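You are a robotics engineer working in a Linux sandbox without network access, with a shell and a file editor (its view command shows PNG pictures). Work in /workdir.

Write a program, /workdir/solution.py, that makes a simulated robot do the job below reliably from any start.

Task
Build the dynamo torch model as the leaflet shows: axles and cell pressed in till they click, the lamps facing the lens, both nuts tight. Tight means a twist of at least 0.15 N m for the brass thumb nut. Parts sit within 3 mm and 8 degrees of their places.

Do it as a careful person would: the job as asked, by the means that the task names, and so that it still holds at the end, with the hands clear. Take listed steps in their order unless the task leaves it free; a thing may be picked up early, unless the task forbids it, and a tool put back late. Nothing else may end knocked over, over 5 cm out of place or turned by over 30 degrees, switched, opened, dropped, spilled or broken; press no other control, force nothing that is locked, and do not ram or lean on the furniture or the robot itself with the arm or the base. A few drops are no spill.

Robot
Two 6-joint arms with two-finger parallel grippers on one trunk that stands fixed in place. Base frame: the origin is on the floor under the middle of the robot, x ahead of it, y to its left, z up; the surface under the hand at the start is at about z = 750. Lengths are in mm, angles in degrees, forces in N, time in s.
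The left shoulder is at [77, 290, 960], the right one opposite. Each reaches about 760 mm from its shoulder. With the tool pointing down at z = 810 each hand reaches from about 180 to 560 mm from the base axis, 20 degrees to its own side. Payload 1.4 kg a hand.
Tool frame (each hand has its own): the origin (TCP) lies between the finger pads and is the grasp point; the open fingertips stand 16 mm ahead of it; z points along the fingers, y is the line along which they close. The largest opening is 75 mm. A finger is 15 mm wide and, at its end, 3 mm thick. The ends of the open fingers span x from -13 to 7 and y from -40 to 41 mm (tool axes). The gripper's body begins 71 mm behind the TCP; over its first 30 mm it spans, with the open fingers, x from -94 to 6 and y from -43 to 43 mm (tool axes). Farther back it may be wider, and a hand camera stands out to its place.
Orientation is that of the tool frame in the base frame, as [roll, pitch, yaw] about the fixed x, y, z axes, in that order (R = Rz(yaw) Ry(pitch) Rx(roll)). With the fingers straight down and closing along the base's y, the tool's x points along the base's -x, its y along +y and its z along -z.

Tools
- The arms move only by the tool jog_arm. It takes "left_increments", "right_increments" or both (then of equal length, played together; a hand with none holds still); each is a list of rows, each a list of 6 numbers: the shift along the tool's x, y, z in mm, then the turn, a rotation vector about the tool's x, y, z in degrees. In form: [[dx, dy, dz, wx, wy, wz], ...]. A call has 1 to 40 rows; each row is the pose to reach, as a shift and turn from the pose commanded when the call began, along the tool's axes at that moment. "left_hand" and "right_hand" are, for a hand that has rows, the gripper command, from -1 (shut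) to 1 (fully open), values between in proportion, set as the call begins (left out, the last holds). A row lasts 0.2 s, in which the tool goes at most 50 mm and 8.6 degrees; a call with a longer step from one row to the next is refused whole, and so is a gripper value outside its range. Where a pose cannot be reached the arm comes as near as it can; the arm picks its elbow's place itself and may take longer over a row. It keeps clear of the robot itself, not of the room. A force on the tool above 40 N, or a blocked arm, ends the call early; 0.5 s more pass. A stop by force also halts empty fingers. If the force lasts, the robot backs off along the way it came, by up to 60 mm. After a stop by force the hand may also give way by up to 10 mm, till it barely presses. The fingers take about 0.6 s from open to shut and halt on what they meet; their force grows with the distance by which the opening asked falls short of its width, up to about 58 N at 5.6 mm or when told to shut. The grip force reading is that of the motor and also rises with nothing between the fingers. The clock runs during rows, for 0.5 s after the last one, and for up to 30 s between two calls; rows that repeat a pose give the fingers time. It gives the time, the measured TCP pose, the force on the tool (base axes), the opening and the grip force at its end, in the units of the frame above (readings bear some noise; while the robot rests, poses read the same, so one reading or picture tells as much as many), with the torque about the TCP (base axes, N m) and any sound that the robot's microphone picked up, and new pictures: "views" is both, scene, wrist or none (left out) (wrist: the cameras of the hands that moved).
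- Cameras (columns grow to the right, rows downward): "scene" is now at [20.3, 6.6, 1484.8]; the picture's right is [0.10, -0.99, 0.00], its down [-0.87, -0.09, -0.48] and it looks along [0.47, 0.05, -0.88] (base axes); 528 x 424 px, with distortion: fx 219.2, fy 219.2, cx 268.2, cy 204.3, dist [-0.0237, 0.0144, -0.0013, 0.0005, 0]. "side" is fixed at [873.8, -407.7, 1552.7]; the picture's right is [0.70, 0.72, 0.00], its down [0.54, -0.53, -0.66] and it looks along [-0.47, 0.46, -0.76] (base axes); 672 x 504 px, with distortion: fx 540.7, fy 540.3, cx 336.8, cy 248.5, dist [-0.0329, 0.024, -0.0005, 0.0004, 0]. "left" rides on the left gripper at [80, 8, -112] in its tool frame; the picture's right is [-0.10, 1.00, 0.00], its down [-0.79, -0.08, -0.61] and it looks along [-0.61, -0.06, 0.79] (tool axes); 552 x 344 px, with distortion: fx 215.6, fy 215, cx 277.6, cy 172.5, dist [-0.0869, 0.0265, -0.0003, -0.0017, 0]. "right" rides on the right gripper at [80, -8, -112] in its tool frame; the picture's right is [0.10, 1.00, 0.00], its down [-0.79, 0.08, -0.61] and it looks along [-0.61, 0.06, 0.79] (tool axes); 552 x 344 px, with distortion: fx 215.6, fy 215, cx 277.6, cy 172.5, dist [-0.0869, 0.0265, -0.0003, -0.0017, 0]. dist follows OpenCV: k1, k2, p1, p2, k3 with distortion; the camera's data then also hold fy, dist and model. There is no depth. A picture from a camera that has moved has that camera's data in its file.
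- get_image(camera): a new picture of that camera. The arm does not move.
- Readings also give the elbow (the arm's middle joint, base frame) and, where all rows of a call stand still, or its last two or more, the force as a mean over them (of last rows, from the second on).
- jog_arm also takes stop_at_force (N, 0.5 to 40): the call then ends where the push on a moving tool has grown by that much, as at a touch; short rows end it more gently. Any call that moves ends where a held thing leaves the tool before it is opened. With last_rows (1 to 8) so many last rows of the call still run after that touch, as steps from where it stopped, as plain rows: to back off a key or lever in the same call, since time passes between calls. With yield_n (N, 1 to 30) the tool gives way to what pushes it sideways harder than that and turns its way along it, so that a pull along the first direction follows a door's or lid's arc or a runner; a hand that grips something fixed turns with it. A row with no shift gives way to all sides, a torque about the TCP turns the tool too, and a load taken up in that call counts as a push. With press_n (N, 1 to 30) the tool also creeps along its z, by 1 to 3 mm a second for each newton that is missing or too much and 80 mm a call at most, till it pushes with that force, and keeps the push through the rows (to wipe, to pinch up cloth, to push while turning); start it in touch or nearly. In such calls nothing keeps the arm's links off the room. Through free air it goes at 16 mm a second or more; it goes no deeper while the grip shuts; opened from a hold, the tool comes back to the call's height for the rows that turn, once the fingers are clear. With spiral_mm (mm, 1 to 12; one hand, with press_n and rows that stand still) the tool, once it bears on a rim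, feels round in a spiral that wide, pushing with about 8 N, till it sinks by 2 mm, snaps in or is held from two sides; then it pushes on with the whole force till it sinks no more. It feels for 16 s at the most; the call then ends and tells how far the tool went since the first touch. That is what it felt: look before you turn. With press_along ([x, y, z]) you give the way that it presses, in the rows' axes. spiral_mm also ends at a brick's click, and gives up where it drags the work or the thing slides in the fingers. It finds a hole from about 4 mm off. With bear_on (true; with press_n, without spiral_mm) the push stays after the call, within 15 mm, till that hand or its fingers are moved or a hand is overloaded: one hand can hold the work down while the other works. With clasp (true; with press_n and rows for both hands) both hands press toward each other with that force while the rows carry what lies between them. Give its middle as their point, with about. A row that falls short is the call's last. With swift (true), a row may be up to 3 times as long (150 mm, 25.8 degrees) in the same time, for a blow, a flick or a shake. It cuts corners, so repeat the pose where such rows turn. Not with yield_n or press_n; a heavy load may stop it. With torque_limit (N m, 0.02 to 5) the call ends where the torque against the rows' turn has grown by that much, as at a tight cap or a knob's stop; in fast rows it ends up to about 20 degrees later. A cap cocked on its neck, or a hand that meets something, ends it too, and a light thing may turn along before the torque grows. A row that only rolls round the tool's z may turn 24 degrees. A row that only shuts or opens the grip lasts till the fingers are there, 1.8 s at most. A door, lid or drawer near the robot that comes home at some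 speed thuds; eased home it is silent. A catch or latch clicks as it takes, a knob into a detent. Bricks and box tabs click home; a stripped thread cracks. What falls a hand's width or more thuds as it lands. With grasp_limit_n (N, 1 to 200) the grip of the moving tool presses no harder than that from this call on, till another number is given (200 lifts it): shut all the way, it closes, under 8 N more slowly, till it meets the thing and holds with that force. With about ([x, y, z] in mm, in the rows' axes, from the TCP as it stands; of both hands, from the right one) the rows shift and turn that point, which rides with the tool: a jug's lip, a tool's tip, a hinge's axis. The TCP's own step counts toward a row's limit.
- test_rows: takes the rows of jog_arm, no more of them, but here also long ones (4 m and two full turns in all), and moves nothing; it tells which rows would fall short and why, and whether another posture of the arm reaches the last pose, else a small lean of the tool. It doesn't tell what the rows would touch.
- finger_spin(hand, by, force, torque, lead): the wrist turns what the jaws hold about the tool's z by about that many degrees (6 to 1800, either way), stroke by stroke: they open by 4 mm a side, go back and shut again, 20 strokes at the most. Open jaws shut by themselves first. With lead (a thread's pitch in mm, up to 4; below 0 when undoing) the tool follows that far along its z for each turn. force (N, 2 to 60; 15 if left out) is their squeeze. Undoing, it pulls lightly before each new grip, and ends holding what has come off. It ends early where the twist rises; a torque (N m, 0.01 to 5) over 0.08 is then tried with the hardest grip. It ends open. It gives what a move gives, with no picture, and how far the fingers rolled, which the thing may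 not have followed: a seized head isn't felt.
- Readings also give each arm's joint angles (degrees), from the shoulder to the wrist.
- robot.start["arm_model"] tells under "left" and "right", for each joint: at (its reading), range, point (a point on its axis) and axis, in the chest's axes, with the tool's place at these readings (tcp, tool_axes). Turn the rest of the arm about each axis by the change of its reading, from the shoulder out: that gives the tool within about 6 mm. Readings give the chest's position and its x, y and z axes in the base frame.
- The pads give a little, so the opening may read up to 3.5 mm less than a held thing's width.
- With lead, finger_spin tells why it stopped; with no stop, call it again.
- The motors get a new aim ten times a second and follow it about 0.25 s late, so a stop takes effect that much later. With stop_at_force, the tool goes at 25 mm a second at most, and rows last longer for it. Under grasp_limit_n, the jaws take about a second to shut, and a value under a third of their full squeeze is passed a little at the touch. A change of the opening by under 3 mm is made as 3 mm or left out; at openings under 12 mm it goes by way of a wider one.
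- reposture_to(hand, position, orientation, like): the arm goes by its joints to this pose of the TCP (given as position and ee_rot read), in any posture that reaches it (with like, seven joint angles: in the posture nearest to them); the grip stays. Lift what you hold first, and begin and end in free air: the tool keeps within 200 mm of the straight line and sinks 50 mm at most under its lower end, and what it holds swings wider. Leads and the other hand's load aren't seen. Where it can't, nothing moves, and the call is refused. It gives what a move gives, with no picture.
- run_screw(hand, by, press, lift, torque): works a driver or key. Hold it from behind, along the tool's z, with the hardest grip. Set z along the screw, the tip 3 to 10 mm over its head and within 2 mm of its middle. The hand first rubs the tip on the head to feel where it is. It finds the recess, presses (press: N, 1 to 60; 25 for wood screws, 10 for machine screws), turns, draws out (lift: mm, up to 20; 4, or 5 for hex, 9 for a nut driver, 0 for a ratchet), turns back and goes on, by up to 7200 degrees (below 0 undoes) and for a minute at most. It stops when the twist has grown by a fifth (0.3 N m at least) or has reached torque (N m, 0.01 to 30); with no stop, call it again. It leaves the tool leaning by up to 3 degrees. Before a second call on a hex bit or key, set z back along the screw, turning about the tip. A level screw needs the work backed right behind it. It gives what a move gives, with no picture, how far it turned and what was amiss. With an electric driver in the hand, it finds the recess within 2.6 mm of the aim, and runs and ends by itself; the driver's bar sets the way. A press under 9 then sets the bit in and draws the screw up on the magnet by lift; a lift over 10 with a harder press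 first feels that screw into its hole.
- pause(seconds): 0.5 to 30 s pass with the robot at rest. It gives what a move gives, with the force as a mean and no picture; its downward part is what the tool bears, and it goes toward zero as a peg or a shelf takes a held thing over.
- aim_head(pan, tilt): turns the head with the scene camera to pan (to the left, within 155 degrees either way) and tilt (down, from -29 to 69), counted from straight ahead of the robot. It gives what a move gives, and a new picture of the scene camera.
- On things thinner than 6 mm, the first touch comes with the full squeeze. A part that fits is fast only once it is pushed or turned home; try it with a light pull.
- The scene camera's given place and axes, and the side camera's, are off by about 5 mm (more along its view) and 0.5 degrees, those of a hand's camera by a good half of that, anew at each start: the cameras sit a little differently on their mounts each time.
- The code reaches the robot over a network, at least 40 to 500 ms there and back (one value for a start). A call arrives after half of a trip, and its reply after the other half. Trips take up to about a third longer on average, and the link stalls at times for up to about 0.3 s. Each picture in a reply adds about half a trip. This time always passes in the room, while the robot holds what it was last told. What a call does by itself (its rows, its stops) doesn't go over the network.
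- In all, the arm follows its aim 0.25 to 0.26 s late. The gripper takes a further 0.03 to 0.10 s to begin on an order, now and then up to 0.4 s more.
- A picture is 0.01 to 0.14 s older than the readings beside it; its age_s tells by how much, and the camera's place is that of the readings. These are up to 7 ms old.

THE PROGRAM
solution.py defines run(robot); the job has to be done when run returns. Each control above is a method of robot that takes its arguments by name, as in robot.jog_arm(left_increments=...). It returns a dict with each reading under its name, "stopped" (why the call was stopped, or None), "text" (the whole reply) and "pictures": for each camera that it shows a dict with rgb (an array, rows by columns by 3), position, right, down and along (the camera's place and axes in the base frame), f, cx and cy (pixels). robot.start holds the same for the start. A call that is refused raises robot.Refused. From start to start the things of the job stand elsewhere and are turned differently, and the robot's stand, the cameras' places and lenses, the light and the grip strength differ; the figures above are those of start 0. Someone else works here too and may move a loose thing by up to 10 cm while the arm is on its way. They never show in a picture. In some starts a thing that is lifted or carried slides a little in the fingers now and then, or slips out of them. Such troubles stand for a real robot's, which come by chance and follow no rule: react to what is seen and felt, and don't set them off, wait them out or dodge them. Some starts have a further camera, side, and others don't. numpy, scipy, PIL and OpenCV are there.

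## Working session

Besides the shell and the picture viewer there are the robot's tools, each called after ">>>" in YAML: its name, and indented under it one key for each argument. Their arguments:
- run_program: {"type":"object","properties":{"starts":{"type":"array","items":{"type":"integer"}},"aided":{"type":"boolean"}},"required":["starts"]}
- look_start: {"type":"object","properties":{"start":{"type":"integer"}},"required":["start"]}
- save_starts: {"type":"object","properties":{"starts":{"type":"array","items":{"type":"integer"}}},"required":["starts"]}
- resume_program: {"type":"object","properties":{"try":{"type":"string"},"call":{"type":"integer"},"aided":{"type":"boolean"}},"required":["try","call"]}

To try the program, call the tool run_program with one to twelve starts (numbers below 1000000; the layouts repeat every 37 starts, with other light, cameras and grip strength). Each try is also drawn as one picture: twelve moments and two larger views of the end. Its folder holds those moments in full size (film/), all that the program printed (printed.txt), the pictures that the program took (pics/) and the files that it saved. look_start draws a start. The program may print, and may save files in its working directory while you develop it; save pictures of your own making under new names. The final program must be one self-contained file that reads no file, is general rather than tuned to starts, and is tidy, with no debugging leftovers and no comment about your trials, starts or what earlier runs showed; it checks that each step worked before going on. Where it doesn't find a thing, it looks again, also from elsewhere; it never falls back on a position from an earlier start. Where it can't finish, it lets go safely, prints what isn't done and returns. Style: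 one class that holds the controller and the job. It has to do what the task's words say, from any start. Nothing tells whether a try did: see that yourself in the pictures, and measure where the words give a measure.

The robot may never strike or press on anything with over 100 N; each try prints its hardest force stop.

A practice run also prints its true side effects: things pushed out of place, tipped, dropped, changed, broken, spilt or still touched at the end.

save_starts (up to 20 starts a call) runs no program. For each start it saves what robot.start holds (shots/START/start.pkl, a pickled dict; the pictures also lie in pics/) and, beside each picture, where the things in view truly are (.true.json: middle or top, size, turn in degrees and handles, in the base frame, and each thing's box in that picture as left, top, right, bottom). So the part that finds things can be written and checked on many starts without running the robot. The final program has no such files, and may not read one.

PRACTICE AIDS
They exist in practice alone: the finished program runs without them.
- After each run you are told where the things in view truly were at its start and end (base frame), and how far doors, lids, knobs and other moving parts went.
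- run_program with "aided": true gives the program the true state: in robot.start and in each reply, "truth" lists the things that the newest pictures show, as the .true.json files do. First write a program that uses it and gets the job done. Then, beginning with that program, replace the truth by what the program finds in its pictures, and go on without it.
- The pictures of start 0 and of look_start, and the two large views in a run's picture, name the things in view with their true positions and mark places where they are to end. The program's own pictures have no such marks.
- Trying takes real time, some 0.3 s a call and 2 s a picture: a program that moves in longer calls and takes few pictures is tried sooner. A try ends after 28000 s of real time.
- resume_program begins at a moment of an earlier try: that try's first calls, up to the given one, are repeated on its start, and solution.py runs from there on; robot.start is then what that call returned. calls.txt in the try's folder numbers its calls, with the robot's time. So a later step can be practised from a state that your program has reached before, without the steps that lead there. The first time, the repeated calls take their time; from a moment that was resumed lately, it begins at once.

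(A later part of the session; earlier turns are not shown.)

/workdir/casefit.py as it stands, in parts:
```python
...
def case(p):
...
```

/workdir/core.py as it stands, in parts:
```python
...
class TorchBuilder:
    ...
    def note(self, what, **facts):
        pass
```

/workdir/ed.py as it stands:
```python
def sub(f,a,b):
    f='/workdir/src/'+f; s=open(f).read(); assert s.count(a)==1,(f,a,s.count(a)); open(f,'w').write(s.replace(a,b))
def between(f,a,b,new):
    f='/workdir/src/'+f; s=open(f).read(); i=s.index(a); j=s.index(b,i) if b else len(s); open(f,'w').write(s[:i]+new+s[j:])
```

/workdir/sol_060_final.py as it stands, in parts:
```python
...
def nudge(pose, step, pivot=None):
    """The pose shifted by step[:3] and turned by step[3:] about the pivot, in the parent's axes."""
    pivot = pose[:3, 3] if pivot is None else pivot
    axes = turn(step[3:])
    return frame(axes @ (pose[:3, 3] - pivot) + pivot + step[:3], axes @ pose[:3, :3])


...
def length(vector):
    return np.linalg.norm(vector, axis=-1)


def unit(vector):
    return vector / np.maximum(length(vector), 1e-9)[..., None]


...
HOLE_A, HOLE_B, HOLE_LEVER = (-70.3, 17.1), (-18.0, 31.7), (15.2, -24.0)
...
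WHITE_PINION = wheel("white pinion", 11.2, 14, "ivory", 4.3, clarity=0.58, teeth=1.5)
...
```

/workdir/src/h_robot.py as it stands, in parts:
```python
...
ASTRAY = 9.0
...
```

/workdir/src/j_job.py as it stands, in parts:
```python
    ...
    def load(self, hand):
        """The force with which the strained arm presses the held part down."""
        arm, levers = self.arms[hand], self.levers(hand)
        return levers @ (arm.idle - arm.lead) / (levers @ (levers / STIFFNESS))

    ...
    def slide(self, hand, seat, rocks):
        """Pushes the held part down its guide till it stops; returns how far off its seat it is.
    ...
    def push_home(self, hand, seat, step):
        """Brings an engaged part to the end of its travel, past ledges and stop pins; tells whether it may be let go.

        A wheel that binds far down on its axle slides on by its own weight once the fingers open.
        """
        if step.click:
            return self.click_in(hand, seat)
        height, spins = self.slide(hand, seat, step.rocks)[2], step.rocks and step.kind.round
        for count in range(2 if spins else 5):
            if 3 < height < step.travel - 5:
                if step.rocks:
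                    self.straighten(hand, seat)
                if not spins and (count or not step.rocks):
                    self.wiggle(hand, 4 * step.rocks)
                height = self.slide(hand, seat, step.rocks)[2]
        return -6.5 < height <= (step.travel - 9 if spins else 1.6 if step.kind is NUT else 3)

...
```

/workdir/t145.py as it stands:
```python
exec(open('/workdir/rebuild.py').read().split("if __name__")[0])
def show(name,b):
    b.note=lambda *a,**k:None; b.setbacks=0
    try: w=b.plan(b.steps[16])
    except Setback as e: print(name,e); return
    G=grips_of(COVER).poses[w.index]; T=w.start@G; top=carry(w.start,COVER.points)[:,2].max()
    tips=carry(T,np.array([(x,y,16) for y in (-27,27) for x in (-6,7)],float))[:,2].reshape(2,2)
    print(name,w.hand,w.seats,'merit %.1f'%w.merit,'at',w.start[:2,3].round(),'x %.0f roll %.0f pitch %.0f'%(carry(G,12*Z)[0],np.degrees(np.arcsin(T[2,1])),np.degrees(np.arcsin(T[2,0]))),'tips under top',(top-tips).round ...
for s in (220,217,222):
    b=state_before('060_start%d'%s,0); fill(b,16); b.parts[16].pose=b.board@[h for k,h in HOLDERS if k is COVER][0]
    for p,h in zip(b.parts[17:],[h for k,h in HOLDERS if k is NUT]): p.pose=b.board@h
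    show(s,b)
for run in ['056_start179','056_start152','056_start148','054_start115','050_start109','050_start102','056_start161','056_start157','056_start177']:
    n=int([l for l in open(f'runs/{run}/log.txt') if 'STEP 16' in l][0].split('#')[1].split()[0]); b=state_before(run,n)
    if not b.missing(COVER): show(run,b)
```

```bash
cd /workdir && sed -n 1,295p src/j_job.py
```

```text
    # ------------------------------------------------------------ planning moves

    def rate(self, kind, pose, lift, seating=False):
        """For each hand and each grip on a part in a pose: its merit, and the variant of the pose that it takes."""
        variants, daring = variants_of(kind, pose), 0.6 * min(self.setbacks, 4 if seating else 8)
        merits = np.array([rate_grips(arm, self.maps, kind, variants, lift, seating, daring)
                           for arm in self.arms.values()])
        for size in ((2, len(variants), 1), (2, 1, merits.shape[2])):
            merits += self.dice.normal(size=size) * min(self.setbacks, 4) / 8
        return Record(pose=pose, merits=merits.max(1), variants=variants, choices=merits.argmax(1))

    def held(self, part):
        """The rating of a part that is in a hand: only that grip will do."""
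        start = self.rate(part.kind, part.pose, 50)
        start.merits[:] = -np.inf
        start.merits[HANDS.index(part.hand), part.way.index] = 2
        return start

    def rate_rest(self, kind, pose):
        """The rating of a resting place; a round part may roll away from one where it lies on its side."""
        rest = self.rate(kind, pose, 40)
        rest.merits -= 0.8 * (kind.round and abs(pose[2, 2]) < 0.9)
        return rest

    def resting_place(self, kind):
        """A random pose in which a part could be set down on a free patch of the board, if there is room for it."""
        axes = turn(Z * self.dice.uniform(0, 360)) @ self.dice.choice(kind.rests)
        offsets = (kind.points - kind.middle) @ axes.T
        spots = make_grid((7, 0), (150, 360), 10).reshape(-1, 3) - offsets[:, 2].min() * Z
        spots = carry(self.board, spots[(np.abs(spots[:, :2] - (7, 0)) + 0.6 * kind.radius < (160, 368)).all(1)])
        reaches = np.array([length((spots - arm.chain.points[0])[:, :2]) for arm in self.arms.values()])
        handy = (np.abs(reaches - 330) < 130).any(0)
        free = (height_at(self.maps, spots[:, None] + offsets, 8 if kind.radius > 40 else 16) < BOARD_TOP + 1).all(1)
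        return frame(self.dice.choice(spots[handy & free]) - axes @ kind.middle, axes) if (handy & free).any() else None

    def stations(self, part, start, seat, direct):
        """The resting places on the least risky way from a start to the seat; none where the direct move is best."""
        kind, poses, rests, best = part.kind, part.stations, [], []
        for batch in range(12):
            if risk(direct) < 2.7 or np.isinf(start.merits).all():
                break
            poses = poses + [self.resting_place(kind) for _ in range(20)]
            rests, poses = rests + [self.rate_rest(kind, pose) for pose in poses if pose is not None], []
            total, best = safest_way(kind, start, rests, seat, direct)
            if total < 4.5 + 1.5 * batch:
                break
        return best

    def plan(self, step):
        """The next move that brings a part to a step's seat, or to where it can be taken in a better way."""
        kind, options = step.kind, []
        parts = [part for part in self.parts if part.kind is kind and part.step is None]
        for part in [part for part in parts if part.hand] or parts:
            self.map_room(part)
            start = self.held(part) if part.hand else self.rate(kind, part.pose, 50)
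            seat = self.rate(kind, self.case @ step.seat, step.travel + 15, seating=True)
            if np.isinf(start.merits).all() and self.setbacks > 1 and kind.round and kind.radius < 20:
                start = self.rate(kind, frame(carry(part.pose, kind.middle) - kind.middle), 50)
                part.level = part.certain = False
            steady = part.level and (part.pose[2, 2] if kind is NUT else np.abs(part.pose[2, :3]).max()) > 0.95
            doubt = 3 * (not steady) + 3 * part.failures + 9 * (not part.certain)
            options.append((link(kind, start, seat).merit - doubt, part, start, seat))
        for direct, part, start, seat in sorted(options, key=lambda option: -option[0]):
            self.map_room(part)
            rests = self.stations(part, start, seat, direct)
            way = link(kind, start, (rests + [seat])[0])
            way.part, way.seats, part.stations = part, not rests, [rest.pose for rest in rests[1:]]
            self.note("plan", way=way, direct=direct, rests=rests)
            if way.merit > -np.inf:
                return way
            self.vain.append(carry(part.pose, kind.middle))
        for part in parts:
            part.checked = bool(part.hand)
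        raise Setback(f"no way to move the {kind.name}")

    # ------------------------------------------------------------ taking and leaving parts

    def sight(self, part, view):
        """How far a part has to be moved to fit one picture, which tells little of a lens's place along its edge."""
        kind, around = part.kind, self.around(part)
        offsets = make_grid((0, 0), (6, 6), 1).reshape(-1, 3)
        scores = scan([view], kind.shape, part.pose, offsets, around, 1.5) - 0.015 * length(offsets)
        pose = shifted(part.pose, offsets[scores.argmax()])
        fit = refine([view], kind, pose, around, (3, 3, 0.01, 0.01, 0.01, 0.3 if kind.radius < 50 else 2), (3, 2, 2, 2))
        self.note("sight", part=part, fit=fit, view=view, around=around)
        edge = np.cross(part.pose[:3, 0], Z) * (kind is LENS)
        fit.pose = shifted(fit.pose, 0.6 * gap(part.pose, fit.pose)[:3] @ edge * edge)
        inspected, part.inspected = part.inspected, False
        close = length(gap(fit.pose, part.pose)[:2]) < 3.5
        if (fit.merit < 0.15 and self.setbacks % 3 != 2) if inspected else (fit.merit < 0.4 or not close):
            raise Setback(f"the {kind.name} is no longer where it was")
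        return fit.pose @ inverse(part.pose) if close and fit.merit > 0.3 else np.eye(4)

    def pick(self, way):
        """Takes a part and lifts it; by the robot's stand, which overhangs the table, the hand moves at a slant."""
        hand, part, grips = way.hand, way.part, grips_of(way.part.kind)
        part.width, part.checked, grip = grips.widths[way.index], False, grips.poses[way.index]
        self.vain.append(carry(part.pose, part.kind.middle))
        self.map_room()
        self.make_way(hand)
        self.set_jaws(hand, part.width + JAW_ROOM)
        tips, points = carry(way.start @ grip, hand_points(part.width)[0]), carry(part.pose, part.kind.points)
        height = points[:, 2].max() - tips[:, 2].min() + 18
        up = Z + 0.7 * X * (height_at(self.maps, np.vstack([tips, points]), 6).max() > STAND.high[2] - 8)
        across = (way.start @ grip)[:3, 1]
        back = (up - up @ across * across) / (1 - across[2] ** 2)
        self.travel(hand, shifted(way.start @ grip, height * back))
        part.pose = self.sight(part, self.look(hand)) @ way.start
        tool = part.pose @ grip
        self.glide(hand, shifted(tool, (height - 12) * back))
        self.settle(hand, shifted(tool, (height - 12) * back), 1.2, 5)
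        self.glide(hand, tool, stop_at_force=25)
        self.settle(hand, tool)
        slip = gap(inverse(self.tool(hand)) @ part.pose, inverse(grip)) * (1, 0, 1, 0, 1, 0)
        self.set_jaws(hand, 0)
        self.note("closed", way=way)
        if not -4 < self.opening(hand) - part.width < 2:
            self.set_jaws(hand, part.width + JAW_ROOM)
            self.rise(hand, 25, back)
            raise Setback(f"the {part.kind.name} was not caught")
        self.arms[hand].part, part.hand, part.way, part.grip = part, hand, way, nudge(inverse(grip), slip)
        part.checked, part.failures, self.vain = True, 0, []
        self.map_room()
        self.rise(hand, 25, up)

    def check_grip(self, hand, view):
        """Measures how the part sits in the fingers; tells whether it has slid so far that this is in doubt."""
        part, tool = self.arms[hand].part, self.tool(hand)
        pinch, axes = tool @ frame((0, 0, 10)), np.kron(np.eye(2), tool[:3, :3])
        shape, view.solids = rebased(part.kind.shape, inverse(pinch) @ tool @ part.grip), []

        def fit_within(play, spans, drop=0):
            spread = axes @ np.diag(np.square(play)) @ axes.T
            spread[5, 5] += 2 * (part.kind is LAMP_BOARD or part.kind is LENS)
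            return fit_shape([view], shape, shifted(pinch, -drop * Z), spread, self.solids(), spans, pinch)

        fit = fit_within((1.5, 0.5, 0.3, 0.3, 0.5 if part.level else 4, 0.5), (5, 3, 2, 2))
        slid = max((fit_within((3, 0.5, 3, 0.3, 5, 0.5), (8, 5, 3, 2, 2), drop) for drop in (0, 6)),
                   key=lambda f: f.share)
        self.note("grip", fit=fit, slid=slid, view=view, shape=shape, pinch=pinch)
        if slid.share > fit.share + 0.2:
            fit = slid
        part.grip = inverse(tool) @ fit.pose @ inverse(pinch) @ tool @ part.grip
        view.solids = placed(part.kind.shape, tool @ part.grip)
        return fit is slid and length(gap(fit.pose, pinch)) > 7

    def release(self, hand, pose):
        """Lets go of the held part, which rests in a pose, and draws the hand up."""
        arm, part = self.arms[hand], self.arms[hand].part
        self.ease(hand)
        part.pose, part.hand, part.failures, arm.part = pose, None, 0, None
        self.set_jaws(hand, part.width + RELEASE_ROOM)
        self.map_room()
        self.rise(hand, 45)

    def set_down(self, way):
        """Stands the held part on the board."""
        hand, part = way.hand, way.part
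        self.make_way(hand)
        self.travel(hand, shifted(way.end @ inverse(part.grip), 20 * Z))
        self.check_grip(hand, self.look(hand))
        if self.sink(hand, way.end, 12)[2] > 10 + 5 * part.failures:
            raise Setback(f"the {part.kind.name} could not be set down")
        part.checked = False
        self.release(hand, way.end)

    # ------------------------------------------------------------ feeling a part into its seat

    def offset(self, hand, seat):
        """How far the held part is from a seat."""
        return gap(self.tool(hand) @ self.arms[hand].part.grip, seat)

    def levers(self, hand):
        """The torque on each joint for a newton that pushes the held part up."""
        arm = self.arms[hand]
        tool, points, axes = forward(arm.chain, self.angles(hand))
        return np.cross(axes, (tool @ arm.part.grip)[:3, 3] - points)[:, 2] / 1000

    def load(self, hand):
        """The force with which the strained arm presses the held part down."""
        arm, levers = self.arms[hand], self.levers(hand)
        return levers @ (arm.idle - arm.lead) / (levers @ (levers / STIFFNESS))

    def steer(self, hand, step, push=0.0):
        """Nudges the held part, and presses it down harder by a force."""
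        tool, grip = self.tool(hand), self.arms[hand].part.grip
        change = self.change_for(hand, gap(nudge(tool @ grip, step) @ inverse(grip), tool))
        self.turn_motors(hand, change - push * self.levers(hand) / STIFFNESS, rows=2)

    def sink(self, hand, goal, depth=3, force=3.0):
        """Lowers the held part to a depth under a pose, or till it lands with a force; returns how far off it is."""
        after, stuck = self.offset(hand, goal), False
        for _ in range(40):
            if after[2] <= -depth or stuck and self.load(hand) > force + (after[2] > 2.5):
                self.note("landed", hand=hand)
                return after
            before, free = after, self.load(hand) < 1.5
            way = np.clip(before[2] - 7, 2, 6 if free else 2.5)
            if stuck and (before[2] < 2.5 or not free):
                self.steer(hand, 0 * UP_WAY, 0.6 * force)
            else:
                self.steer(hand, -way * UP_WAY - 0.7 * free * before * SIDE_WAYS)
            after = self.offset(hand, goal)
            stuck = before[2] - after[2] < 0.7
            if before[2] - after[2] > 0.6 * way and after[2] > 1:
                self.arms[hand].idle = self.arms[hand].lead
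        raise Setback(f"the {hand} arm cannot reach far enough down")

    def slide(self, hand, seat, rocks):
        """Pushes the held part down its guide till it stops; returns how far off its seat it is.

        The hand gives way to a firm guide, and keeps one that rocks upright.
        """
        arm, after, stuck = self.arms[hand], self.offset(hand, seat), False
        for _ in range(40):
            if after[2] <= -7 or length(after[:2]) > ASTRAY or stuck and self.load(hand) > 3 + 2 * (after[2] > 2):
                break
            before, angles, load = after, self.angles(hand), self.load(hand)
            unloaded = angles + arm.lead - arm.idle + load * self.levers(hand) / STIFFNESS
            lag = gap(*forward(arm.chain, np.array([unloaded, angles]))[0])
            aside = 0.7 * (load < 2) * before[:2] if rocks else 0.4 * lag[:2]
            way = np.clip(before[2] / 2, 2.5, (4 if rocks else 6) if load < 2 else 2.5) * (not stuck)
            self.steer(hand, -way * UP_WAY - np.r_[aside, 0, 0.4 * before[3:]], 2 * stuck)
            after = self.offset(hand, seat)
            stuck = before[2] - after[2] < 0.7
        self.note("slid", offset=after, hand=hand)
        return after

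    def wiggle(self, hand, twist):
        """Lifts the held part off an edge and lets it down again slowly, swinging it from side to side."""
        self.ease(hand, 6)
        tool, grip = self.tool(hand), self.arms[hand].part.grip
        swings = [swing * np.r_[way, 0, 0, 0, twist] for way in arc(4.5, 0, 400, 9) for swing in (1, 1, -1, -1)]
        steps = np.array(swings + [np.zeros(6)]) - np.outer(np.linspace(0, 8, 37), UP_WAY)
        self.send(hand, self.motors_for(hand, [nudge(tool @ grip, step) @ inverse(grip) for step in steps]))

    def correct_grip(self, hand, height):
        """The held part has landed higher than it should: the camera took it for nearer than it is."""
        arm, tool = self.arms[hand], self.tool(hand)
        sight = unit((tool @ arm.part.grip)[:3, 3] - (tool @ arm.mount)[:3, 3])
        shift = -height * (sight * sight[2] + 0.1 * Z) / (sight[2] ** 2 + 0.1)
        arm.part.grip = inverse(tool) @ shifted(tool @ arm.part.grip, shift)

    def misses(self, hand, step):
        """A cloud of the errors that the held part's place may have; they are greatest along the camera's sight."""
        arm, tool = self.arms[hand], self.tool(hand)
        sight = unit((tool @ arm.part.grip)[:3, 3] - (tool @ arm.mount)[:3, 3])
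        guesses = GUESSES * (1, 1, 0, 0, 0, step.span > 0) * (0.9 + arm.part.failures / 3)
        for way in (sight[:2], 0.8 * (step.kind is LENS) * self.case[:2, 1]):
            guesses[:, :2] += np.outer(guesses[:, :2] @ way, way)
        return guesses

    def feel_in(self, hand, seat, lean, step, search, tries):
        """Feels the held part into its seat; from the rim it is lifted and tried at the likeliest place.

        search tells how likely each error of its place still is, and how the arm drifts aside on its way down.
        Returns whether the part is home.
        """
        rim, scale = shifted(seat, lean + step.travel * Z), np.array([1, 1, 0, 0, 0, np.radians(step.span)])
        guesses, landings = self.misses(hand, step), 0
        catches = np.exp(-length(guesses[:, None] - guesses) ** 4)
        for count in range(tries):
            aim = guesses[np.argmax(catches @ search.chance)] / np.maximum(scale, 1e-6)
            lead = aim - search.drift
            miss = self.sink(hand, nudge(rim, lead), force=2.2 if step.rocks else 3.5) + lead
            self.note("peck", offset=miss, aim=aim)
            if miss[2] < (0.6 * count - 1 if step.click else -2.5):
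                self.note("engaged", offset=miss, count=count)
                if self.push_home(hand, seat, step):
                    return True
            if miss[2] < 9 and (miss[2] > 0 if step.click else self.offset(hand, rim)[2] > -6):
                landings += 1
                self.correct_grip(hand, miss[2] / landings)
            search.chance *= 1 - (0.6 if step.rocks else 0.8) * np.exp(-length(guesses - miss * scale) ** 4)
            search.drift[:2] = np.clip(search.drift + (miss - aim) / 2, -4, 4)[:2]
            self.ease(hand, max(11 - self.offset(hand, rim)[2], 5))
            if miss[2] > 9:
                break
        return False

    def click_in(self, hand, seat):
        """Pushes the held part down, ever harder, till it clicks."""
        seat = shifted(seat, self.offset(hand, seat)[:3] * (1, 1, 0))
        for _ in range(12):
            offset = self.offset(hand, seat)
            if self.clicked or offset[2] < -7 or max(self.load(hand), self.reply[hand + "_wrist_force"][2]) > 29:
                break
            self.steer(hand, -0.3 * offset * SIDE_WAYS, 3.5)
        self.note("clicked", offset=self.offset(hand, seat), hand=hand)
        if not self.clicked:
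            self.turn_motors(hand, np.zeros(6), rows=3)
            self.ease(hand)
        return self.clicked

    def push_home(self, hand, seat, step):
```

```bash
cd /workdir && sed -n 356,760p src/j_job.py
```

```text
        return poses, free

    def descend(self, hand, place, opening):
        """Brings the open hand down to a pose in the case's frame."""
        self.map_room()
        self.make_way(hand)
        self.set_jaws(hand, opening)
        self.travel(hand, shifted(self.case @ place, 30 * Z))
        self.check_case(self.look(hand))
        self.glide(hand, self.case @ place, stop_at_force=25)

    def right_axle(self, axle, lean):
        """Stands an axle that leans far upright, with jaws that close along the lean, and presses it home again."""
        opening, plans = 2 * length(lean) + 18, []
        self.map_room(axle)
        for hand in HANDS:
            for pitch in (0, 16, -16, 32):
                poses, free = self.pinches(hand, self.case @ shifted(axle.step.seat, 32 * Z), pitch, opening)
                plans += [(abs(pose[:3, 1] @ unit(lean)) - abs(pitch) / 200, hand, pose) for pose in poses[free]]
        if not plans:
            raise Setback("the leaning axle is out of reach")
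        _, hand, pose = max(plans, key=lambda plan: plan[0])
        arm, place = self.arms[hand], inverse(self.case) @ pose
        self.descend(hand, place, opening)
        self.settle(hand, self.case @ place)
        self.set_jaws(hand, 0)
        axle.pose, self.clicked = self.case @ axle.step.seat, False
        if 4 < self.opening(hand) < 11:
            arm.part = Record(kind=AXLE, width=8.0, grip=inverse(place) @ axle.step.seat)
            try:
                self.straighten(hand, axle.pose)
                self.click_in(hand, axle.pose)
                self.straighten(hand, axle.pose)
            finally:
                arm.part = None
        self.set_jaws(hand, 20)
        self.map_room()
        self.rise(hand, 45)

    def insert(self, way, step):
        """Brings the held part over its seat, feels it in and lets go of it."""
        hand, part, place = way.hand, way.part, inverse(self.case) @ way.end
        search = Record(chance=np.ones(len(GUESSES)), drift=np.zeros(6))
        axles = [other.part for other in self.steps[:3] if step.rocks and length(gap(other.seat, step.seat)[:2]) < 1]
        self.make_way(hand)
        for tries in (2, 2, 2, 2) if step.rocks else (4, 4):
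            lean = sum(self.check_lean(hand, axle) for axle in axles) + 0 * Z
            if length(lean) > 7 - min(self.setbacks, 2) and axles[0].failures < 3:
                self.set_down(self.way_out(part))
                axles[0].failures += 1
                self.right_axle(axles[0], lean)
                return
            self.travel(hand, shifted(self.case @ place @ inverse(part.grip), (step.travel + 12) * Z))
            view = self.look(hand)
            if self.check_grip(hand, view):
                part.failures += 1
                raise Setback(f"the {part.kind.name} has slid in the fingers")
            self.check_case(view)
            seat, self.clicked = self.case @ place, False
            if joint_room(self.arms[hand].chain, self.arms[hand].errors, seat @ inverse(part.grip)) < 0.5:
                raise Setback(f"the seat is out of reach as the {part.kind.name} is held")
            if self.feel_in(hand, seat, lean, step, search, tries):
                break
        else:
            raise Setback(f"the {part.kind.name} did not go in")
        self.note("pressed", miss=self.offset(hand, seat))
        if step.rocks or step.kind is AXLE:
            self.straighten(hand, shifted(seat, 0.7 * (not step.rocks) * self.offset(hand, seat)[:3]))
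            self.note("straight", miss=self.offset(hand, seat))
        for axle in axles:
            axle.pose = self.case @ axle.step.seat
        part.step, step.part = step, part
        self.release(hand, self.case @ step.seat)

    def seated_fit(self, step, views):
        """The fit of a part at its seat; an oblong one may hang with one end on the rim."""
        kind, seat, around = step.kind, step.part.pose, self.around(step.part)
        fit = refine(views, kind, seat, around, (0.5, 0.5, 6, 1, 1, 2) if kind is not AXLE else (0.5, 0.5, 4, 3, 3, 2))
        along = np.eye(3)[np.abs(kind.points[:, :2]).max(0).argmax()]
        for side in (-1, 1) if step.span else ():
            tilt = np.degrees(side * step.travel / (2 * step.span)) * np.cross(along, Z)
            hung = refine(views, kind, seat @ frame(step.travel / 2 * Z + 5 * side * along, turn(tilt)), around,
                          (2, 2, 0.5, 1, 1, 1), (6, 4, 3, 2, 2))
            self.note("hung", fit=fit, hung=hung)
            fit = hung if hung.merit > max(fit.merit + 0.1 * (len(views) - 3), 0.55) else fit
        return fit

    def check_seated(self, step):
        """Looks whether a part that was let go sits in its place; one that is not seen there is loose again."""
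        part, kind, hand, views = step.part, step.kind, step.part.way.hand, []
        self.make_way(hand)
        if length(gap(self.tool(hand), part.pose)[:2]) < kind.radius + 40:
            self.look_with_case(views, self.look(hand))
        for count in (1 + (step.span > 0), 4):
            more = self.close_ups(hand, kind, part.pose, self.around(part), count - len(views), views)[len(views):]
            for view in more:
                self.look_with_case(views, view)
            fit = self.seated_fit(step, views)
            self.note("verify", part=part, fit=fit, view=(views or [None])[-1], around=self.around(part))
            if fit.merit > 0.55 and abs(gap(fit.pose, part.pose)[2]) < 2.5:
                return
        seat, part.step, step.part = part.pose, None, None
        if fit.merit > 0.55 and gap(fit.pose, seat)[2] > 3:
            part.pose = fit.pose
            raise Setback(f"the {kind.name} is not down in its seat")
        self.lose(part)
        if views:
            self.locate(views)
        if part.pose is None:
            gone = fit.merit < 0.4 and len(views) > 2
        else:
            aside = length((carry(part.pose, kind.middle) - carry(seat, kind.middle))[:2])
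            gone = abs(part.pose[2, 2]) < 0.95 or aside > 5
        if gone:
            raise Setback(f"the {kind.name} has left its seat")
        part.pose, part.step, part.checked, step.part = seat, step, True, part
        self.map_room()

    # ------------------------------------------------------------ tightening the nuts

    def plan_strokes(self, axis):
        """The hand and its poses, from the start of a stroke to its end, that turn a nut farthest at a time."""
        plans = []
        for hand in HANDS:
            for pitch in (0, 8, -8, 16, -16, 24, -24, 32):
                poses, free = self.pinches(hand, axis, pitch, 38)
                first, count = longest_run(free)
                if count >= 8:
                    merit = min(count, 26) + count / 20 - abs(pitch) / 2
                    plans.append((merit, hand, np.roll(poses, -first, 0)[:count]))
        if not plans:
            raise Setback("the nut is out of reach")
        return max(plans, key=lambda plan: plan[0])[1:]

    def swing(self, hand, poses, **options):
        arm = self.arms[hand]
        self.follow(hand, motor_angles(arm.chain, arm.errors, poses), **options)

    def twist(self, hand, axis):
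        """The torque with which the hand turns clockwise about an upright axis."""
        lever = (self.tool(hand)[:3, 3] - axis[:3, 3]) / 1000
        return self.reply[hand + "_ft_torque"][2] + np.cross(lever, self.reply[hand + "_wrist_force"])[2]

    def wind_up(self, hand, axis):
        """Turns a nut that has come down on the cover on in small steps; returns the greatest twist that it held."""
        twists = [0.0, 0.0]
        while len(twists) < 22 and min(twists[-2:]) < AIMED_TWIST:
            tool = self.tool(hand)
            self.turn_motors(hand, self.change_for(hand, gap(nudge(tool, -2 * ROUND_WAY, axis[:3, 3]), tool)), rows=3)
            twists.append(self.twist(hand, axis))
        self.note("twists", twists=twists)
        self.ease(hand)
        return np.minimum(twists[1:], twists[:-1]).max()

    def tighten(self, step):
        """Screws a nut down, stroke by stroke, till it holds the twist."""
        part, place = step.part, shifted(step.seat, -THREAD * Z)
        self.map_room(part)
        hand, poses = self.plan_strokes(self.case @ place)
        poses = inverse(self.case) @ poses
        self.descend(hand, poses[0], 38)
        axis, poses, turned, down, twist = self.case @ place, self.case @ poses, 0, False, 0.0
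        while twist < TIGHT_TWIST and turned < 4500:
            self.settle(hand, poses[0], 1.2, 1.5, 4)
            self.set_jaws(hand, 0)
            if not 20 < self.opening(hand) < 27:
                self.set_jaws(hand, 38)
                raise Setback("the nut was not caught")
            if down:
                twist, down, turned = self.wind_up(hand, axis), False, turned + 300
            else:
                self.swing(hand, shifted(poses, -2 * Z), torque_limit=0.25)
                down, turned = bool(self.reply["stopped"]), turned + 5 * len(poses)
            self.set_jaws(hand, 38)
            if twist < TIGHT_TWIST:
                self.swing(hand, poses[length(turn_of(inverse(self.tool(hand)) @ poses)).argmin()::-1])
        part.pose = axis
        self.rise(hand, 45)
        view = self.look(hand)
        self.check_case(view)
        fit = refine([view], NUT, part.pose, self.around(part), (0.2, 0.2, 4, 0.1, 0.1, 1))
        self.note("verify", part=part, fit=fit, view=view, around=self.around(part))
        if twist < TIGHT_TWIST or fit.merit > 0.55 and gap(fit.pose, part.pose)[2] > 2.5:
            raise Setback("the nut is not tight")
```

```bash
cd /workdir && grep -n "HOLE_A\|HOLE_B" src/*.py | head -20; grep -n "def leaflet" -A45 src/*.py | cut -c1-170; sed -n 1,30p src/h_robot.py; cat src/k_main.py
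```

```text
src/d_models.py:15:HOLE_A, HOLE_B, HOLE_LEVER = (-70.3, 17.1), (-18.0, 31.7), (15.2, -24.0)
src/d_models.py:31:    holes = [circle(4.3, *at) for at in (HOLE_A, HOLE_B, HOLE_LEVER)]
src/d_models.py:197:LEAFLET = [*((AXLE, hole, FLOOR - 8, 8, True) for hole in (HOLE_A, HOLE_B, HOLE_LEVER)),
src/d_models.py:199:               (COIL, HOLE_B, FLOOR), (BLACK_PINION, HOLE_A, FLOOR), (LEVER, HOLE_LEVER, FLOOR),
src/d_models.py:200:               (FLYWHEEL, HOLE_B, FLOOR + 11), (GEAR, HOLE_A, FLOOR + 24), (WHITE_PINION, HOLE_B, FLOOR + 23))),


# ---------------------------------------------------------------- the controller and the job

ON_LEVEL = (10, 10, 0.01, 0.01, 0.01, 3)
SURE, FAIR, DOUBTFUL = 0.8, 0.65, 0.45
UP_WAY, SIDE_WAYS, ROUND_WAY = np.array([(0, 0, 1, 0, 0, 0), (1, 1, 0, 1, 1, 1), (0, 0, 0, 0, 0, 1)], float)
GUESSES = np.random.default_rng(1).normal(size=(900, 6)) * np.linspace(0.5, 1.8, 900)[:, None] * (1, 1, 1, 1, 1, 0.6)
HUB_POSTURE = np.array([0.0, 5.0, 100.0, 60.0, 90.0, 0.0])
STIFFNESS = np.radians([80, 80, 80, 10, 10, 10])
ROWS_PER_DEGREE = np.array([0.3, 0.3, 0.2, 0.125, 0.125, 0.125])
TIGHT_TWIST, AIMED_TWIST = 0.22, 0.33
ASTRAY = 9.0


class Setback(Exception):
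    """A step did not work out; it may be tried again."""


class TorchBuilder:
    """Calibrates both arms on the case, finds the parts and fits them in the leaflet's order."""

    def __init__(self, robot):
        self.robot, self.reply = robot, robot.start
        self.arms = {hand: self.make_arm(hand) for hand in HANDS}
        self.case = self.board = self.maps = self.sky = None
        self.clicked, self.case_lost, self.setbacks, self.dice = False, False, 0, np.random.default_rng(0)
        self.steps, self.parts, self.vain = [make_step(*entry) for entry in LEAFLET], [], []

    def make_arm(self, hand):
    # ------------------------------------------------------------ the job

    def prepare(self):
        self.take_stock(self.get_bearings())

    def fit_part(self, step):
        """Does one step of the leaflet, from whatever state an earlier try has left."""
        if self.case_lost:
            self.find_case_again()
        for _ in range(4):
            if step.part is None:
                if not any(arm.part for arm in self.arms.values()):
                    self.update_stock(step.kind)
                way = self.plan(step)
                if way.part.hand is None:
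                    self.pick(way)
                if way.seats:
                    self.insert(way, step)
                else:
                    self.set_down(way)
        if step.part is None:
            raise Setback(f"the {step.kind.name} did not get to its seat")
        self.check_seated(step)
        if step.kind is NUT:
            self.tighten(step)
        step.done = True

    def draw_back(self):
        """Takes the hands clear of whatever they touch."""
        for hand, arm in self.arms.items():
            if arm.part is not None:
                arm.part.failures += 1
            if self.tool(hand)[2, 3] < 900:
                self.ease(hand)
                if arm.part is None:
                    self.set_jaws(hand, max(self.opening(hand) + 4, 16))
                self.rise(hand, 30, Z + 0.7 * X * (stand_room(self.read(hand)[None], self.opening(hand))[0] < 8))
        if self.case is not None:
            self.map_room()

    def persist(self, action, *arguments):
        """Tries an action again and again, in ever more varied ways; tells whether it worked.

        A refused call and a fit or plan without a solution count as setbacks, too.
        """
        for self.setbacks in range(20):
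            try:
                if self.setbacks:
                    self.draw_back()
                action(*arguments)
                return True
            except (Setback, self.robot.Refused, ValueError) as trouble:
                print(f"Setback at {self.reply['t']:.0f} s: {trouble}")
                self.note("setback", trouble=trouble)
        return False

    def clear_hands(self):
        """Sets down what is still held and parks both arms."""
        for hand, arm in self.arms.items():
            if arm.part is not None:
                self.set_down(self.way_out(arm.part))
        for hand in HANDS if self.case is not None else ():
            self.travel(hand, self.park_pose(hand))

    def way_out(self, part):
        """The best move that sets a held part down anywhere."""
        poses, start = [self.resting_place(part.kind) for _ in range(40)], self.held(part)
        ways = [link(part.kind, start, self.rate_rest(part.kind, pose)) for pose in poses if pose is not None]
        way = max(ways, key=lambda way: way.merit, default=None)
        if way is None or way.merit == -np.inf:
            raise Setback(f"no room to set the {part.kind.name} down")
        way.part = part
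        return way

    def build(self):
        if self.persist(self.prepare):
            for step in self.steps:
                if not self.persist(self.fit_part, step):
                    break
        self.persist(self.clear_hands)
        undone = [step.kind.name for step in self.steps if not step.done]
        print("Not done: " + ", ".join(undone) if undone else "The torch is built.")
```

```bash
cd /workdir && sed -n 190,225p src/d_models.py | cut -c1-170; grep -n "WHITE_PINION\s*=\|GEAR\s*=" -A4 src/d_models.py | cut -c1-170
```

```text
    """One part's place in the case's frame; it is guided over the last millimetres of its travel down to it."""
    span = 0 if kind.round or kind is LEVER else np.abs(kind.points[:, :2]).max()
    return Record(kind=kind, seat=frame((*place, z)), travel=travel, click=click, span=span, part=None, done=False,
                  rocks=z + travel == AXLE_TOP)


AXLE_TOP, STUD_TOP, COVER_TOP, THREAD = FLOOR + 46, FLOOR + 64.5, FLOOR + 53, 5.0
LEAFLET = [*((AXLE, hole, FLOOR - 8, 8, True) for hole in (HOLE_A, HOLE_B, HOLE_LEVER)),
           *((kind, hole, z, AXLE_TOP - z) for kind, hole, z in (
               (COIL, HOLE_B, FLOOR), (BLACK_PINION, HOLE_A, FLOOR), (LEVER, HOLE_LEVER, FLOOR),
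               (FLYWHEEL, HOLE_B, FLOOR + 11), (GEAR, HOLE_A, FLOOR + 24), (WHITE_PINION, HOLE_B, FLOOR + 23))),
           (SWITCH, (58.35, -24.1), FLOOR, 8.1), (CELL, CELL_RING, FLOOR, 7.7, True),
           *((kind, (x, 12.35), FLOOR, 10.9) for kind, x in ((LAMP_BOARD, 85.5), (REFLECTOR, 112.55), (LENS, 134.15))),
           *((SLEEVE, stud, FLOOR, STUD_TOP - FLOOR) for stud in STUDS),
           (COVER, np.mean(STUDS, 0), FLOOR + 48, STUD_TOP - FLOOR - 48),
           *((NUT, stud, COVER_TOP + THREAD, STUD_TOP - COVER_TOP - THREAD) for stud in STUDS)]

# The holders on the board, and the order in which loose parts are looked for: the most distinct ones first.
HOLDERS = [*((AXLE, flat(*cup, 0)) for cup in CUPS), (LENS, flat(-18, -340, 0, -90)), (COVER, flat(137, 0, 14, -90))]
SEARCH_ORDER = [COVER, LEVER, GEAR, COIL, SWITCH, CELL, LAMP_BOARD, NUT, LENS, BLACK_PINION, SLEEVE, WHITE_PINION,
                FLYWHEEL, REFLECTOR, AXLE]
157:WHITE_PINION = wheel("white pinion", 11.2, 14, "ivory", 4.3, clarity=0.58, teeth=1.5)
158-FLYWHEEL = wheel("flywheel", 26.8, 12, "steel", 4.1)
159-SLEEVE = wheel("sleeve", 7.9, 48, "black", 3.3)
160-LEVER = make_kind("lever", lever_shape(), [hold(14, "y", (14, 66), (0, 10), LEVER_HANDLE),
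161-                                           hold(14, "y", (86, 118), (0, 10), LEVER_HANDLE)],
--
163:GEAR = make_kind("yellow gear", [disc(43.2, 0, 8.3, "yellow"), disc(11.1, 8.3, 19, "yellow", 4.1)],
164-                 [hold(22, "y", (0, 0), (8.3, 19))], round=True, bore=4.1, clarity=0.5)
165-SWITCH = make_kind("switch", [block(-12, 12, -7, 7, 0, 20.3, "red")], box_holds(24, 14, 20), twins=[HALF_TURN],
166-                   lookalikes=[UPSIDE_DOWN], marks=[rib_mark(frame((0, 0, 20.3)), (10, 4), 4.2, 0.012)],
167-                   lying=[ON_SIDE, ON_FACE], stubby=True)
```

```bash
cd /workdir && cat > e62.py <<'EOF'
from ed import *
sub('j_job.py', '''        """Pushes the held part down its guide till it stops; returns how far off its seat it is.

        The hand gives way to a firm guide, and keeps one that rocks upright.
        """''', '''        """Pushes the held part down its guide till it stops; returns its height over the seat.

        The hand keeps a guide that rocks upright. It gives way to a firm one, so a part that strays has missed it.
        """''')
sub('j_job.py', '''            if after[2] <= -7 or length(after[:2]) > ASTRAY or stuck and self.load(hand) > 3 + 2 * (after[2] > 2):
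                break
''', '''            if not rocks and length(after[:2]) > ASTRAY:
                return -np.inf
            if after[2] <= -7 or stuck and self.load(hand) > 3 + 2 * (after[2] > 2):
                break
''')
sub('j_job.py', '''        self.note("slid", offset=after, hand=hand)
        return after
''', '''        self.note("slid", offset=after, hand=hand)
        return after[2]
''')
sub('j_job.py', '''        height, spins = self.slide(hand, seat, step.rocks)[2], step.rocks and step.kind.round
        for count in range(2 if spins else 5):
            if 3 < height < step.travel - 5:
''', '''        height, spins = self.slide(hand, seat, step.rocks), step.rocks and step.kind.round
        for count in range(2 if spins else 5):
            if 3 < height < step.travel - 5:
                if step.kind is WHITE_PINION:
                    seat = nudge(seat, np.r_[self.case[:3, :3] @ OFF_GEAR, 0, 0, 9])
''')
sub('j_job.py', '''                height = self.slide(hand, seat, step.rocks)[2]
''', '''                height = self.slide(hand, seat, step.rocks)
''')
sub('h_robot.py', '''ASTRAY = 9.0
''', '''ASTRAY = 9.0
OFF_GEAR = 1.5 * unit(np.r_[np.subtract(HOLE_B, HOLE_A), 0])
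''')
EOF
python e62.py && python finalize.py && python -c "import solution" && grep -n "^def nudge" -A8 solution.py && diff <(cat sol_060_final.py) solution.py
```

```text
unused in adopt self
field never read place
field never read seen
2464 lines
52:def nudge(pose, step, pivot=None):
53-    """The pose shifted by step[:3] and turned by step[3:] about the pivot, in the parent's axes."""
54-    pivot = pose[:3, 3] if pivot is None else pivot
55-    axes = turn(step[3:])
56-    return frame(axes @ (pose[:3, 3] - pivot) + pivot + step[:3], axes @ pose[:3, :3])
57-
58-
59-def gap(goal, pose):
60-    """The step that nudges pose to goal."""
1210c1210
<     rolls, depths = (0, -6, 6, -12, 12) if kind is COVER else 0, (-1, 1, 3, 5.5, 9)
---
>     rolls, depths = ((0, -4, 4, -8, 8), (1, 5, 7.5, 9)) if kind is COVER else (0, (-1, 1, 3, 5.5, 9))
1228c1228,1231
<     merit = hold.merit + np.minimum(extent, 16) / 10 + np.minimum(depth, 5) / 15 - arm / 60 - np.abs(roll) / 12
---
>     merit = hold.merit + np.minimum(extent, 16) / 10 + np.minimum(depth, 5) / 15 - arm / 60
>     if kind is COVER:
>         bite = FINGERTIP - ((np.c_[x, 0 * x, 0 * x] + kind.middle - poses[:, :3, 3]) * poses[:, :3, 2]).sum(1)
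>         merit += np.minimum(bite - 0.5 * np.abs(roll) - 6, 1) / 3 - np.abs(roll) / 20
1314a1318,1319
> ASTRAY = 9.0
> OFF_GEAR = 1.5 * unit(np.r_[np.subtract(HOLE_B, HOLE_A), 0])
2050c2055
<         """Pushes the held part down its guide till it stops; returns how far off its seat it is.
---
>         """Pushes the held part down its guide till it stops; returns its height over the seat.
2052c2057
<         The hand gives way to a firm guide, and keeps one that rocks upright.
---
>         The hand keeps a guide that rocks upright. It gives way to a firm one, so a part that strays has missed it.
2055a2061,2062
>             if not rocks and length(after[:2]) > ASTRAY:
>                 return -np.inf
2066c2073
<         return after
---
>         return after[2]
2138c2145
<         height, spins = self.slide(hand, seat, step.rocks)[2], step.rocks and step.kind.round
---
>         height, spins = self.slide(hand, seat, step.rocks), step.rocks and step.kind.round
2140a2148,2149
>                 if step.kind is WHITE_PINION:
>                     seat = nudge(seat, np.r_[self.case[:3, :3] @ OFF_GEAR, 0, 0, 9])
2145c2154
<                 height = self.slide(hand, seat, step.rocks)[2]
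---
>                 height = self.slide(hand, seat, step.rocks)
```

```bash
cd /workdir && cp solution.py sol_061_final.py && rm -rf src_061 && cp -r src src_061 && python t145.py 2>&1 | tail -8; df -h /workdir | tail -1; free -g | head -2
```

```text
056_start152 left True merit 2.0 at [601.  52.] x -27 roll -3 pitch 23 tips under top [[10.7, 5.6], [13.7, 8.6]]
056_start148 left True merit 3.8 at [589. 102.] x -1 roll -4 pitch 24 tips under top [[13.3, 8.1], [17.3, 12.1]]
054_start115 left True merit 3.1 at [596.  37.] x -12 roll -3 pitch 23 tips under top [[11.7, 6.7], [14.9, 9.9]]
050_start109 left True merit 1.9 at [589. 100.] x -14 roll -8 pitch 8 tips under top [[7.5, 5.8], [15.1, 13.4]]
050_start102 left True merit 3.7 at [539. -10.] x -27 roll 0 pitch 15 tips under top [[12.7, 9.3], [12.4, 9.0]]
056_start161 left True merit 6.6 at [525. 134.] x 1 roll -0 pitch 7 tips under top [[11.4, 9.7], [11.8, 10.1]]
056_start157 left True merit 5.6 at [493.  48.] x -13 roll -0 pitch -7 tips under top [[11.6, 13.3], [12.1, 13.8]]
056_start177 left True merit 6.7 at [492. 139.] x 0 roll -0 pitch 0 tips under top [[11.0, 11.0], [11.3, 11.2]]
/dev/vda        252G  7.8G   74G  10% /
               total        used        free      shared  buff/cache   available
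Mem:               3           0           3           0           0           3
```

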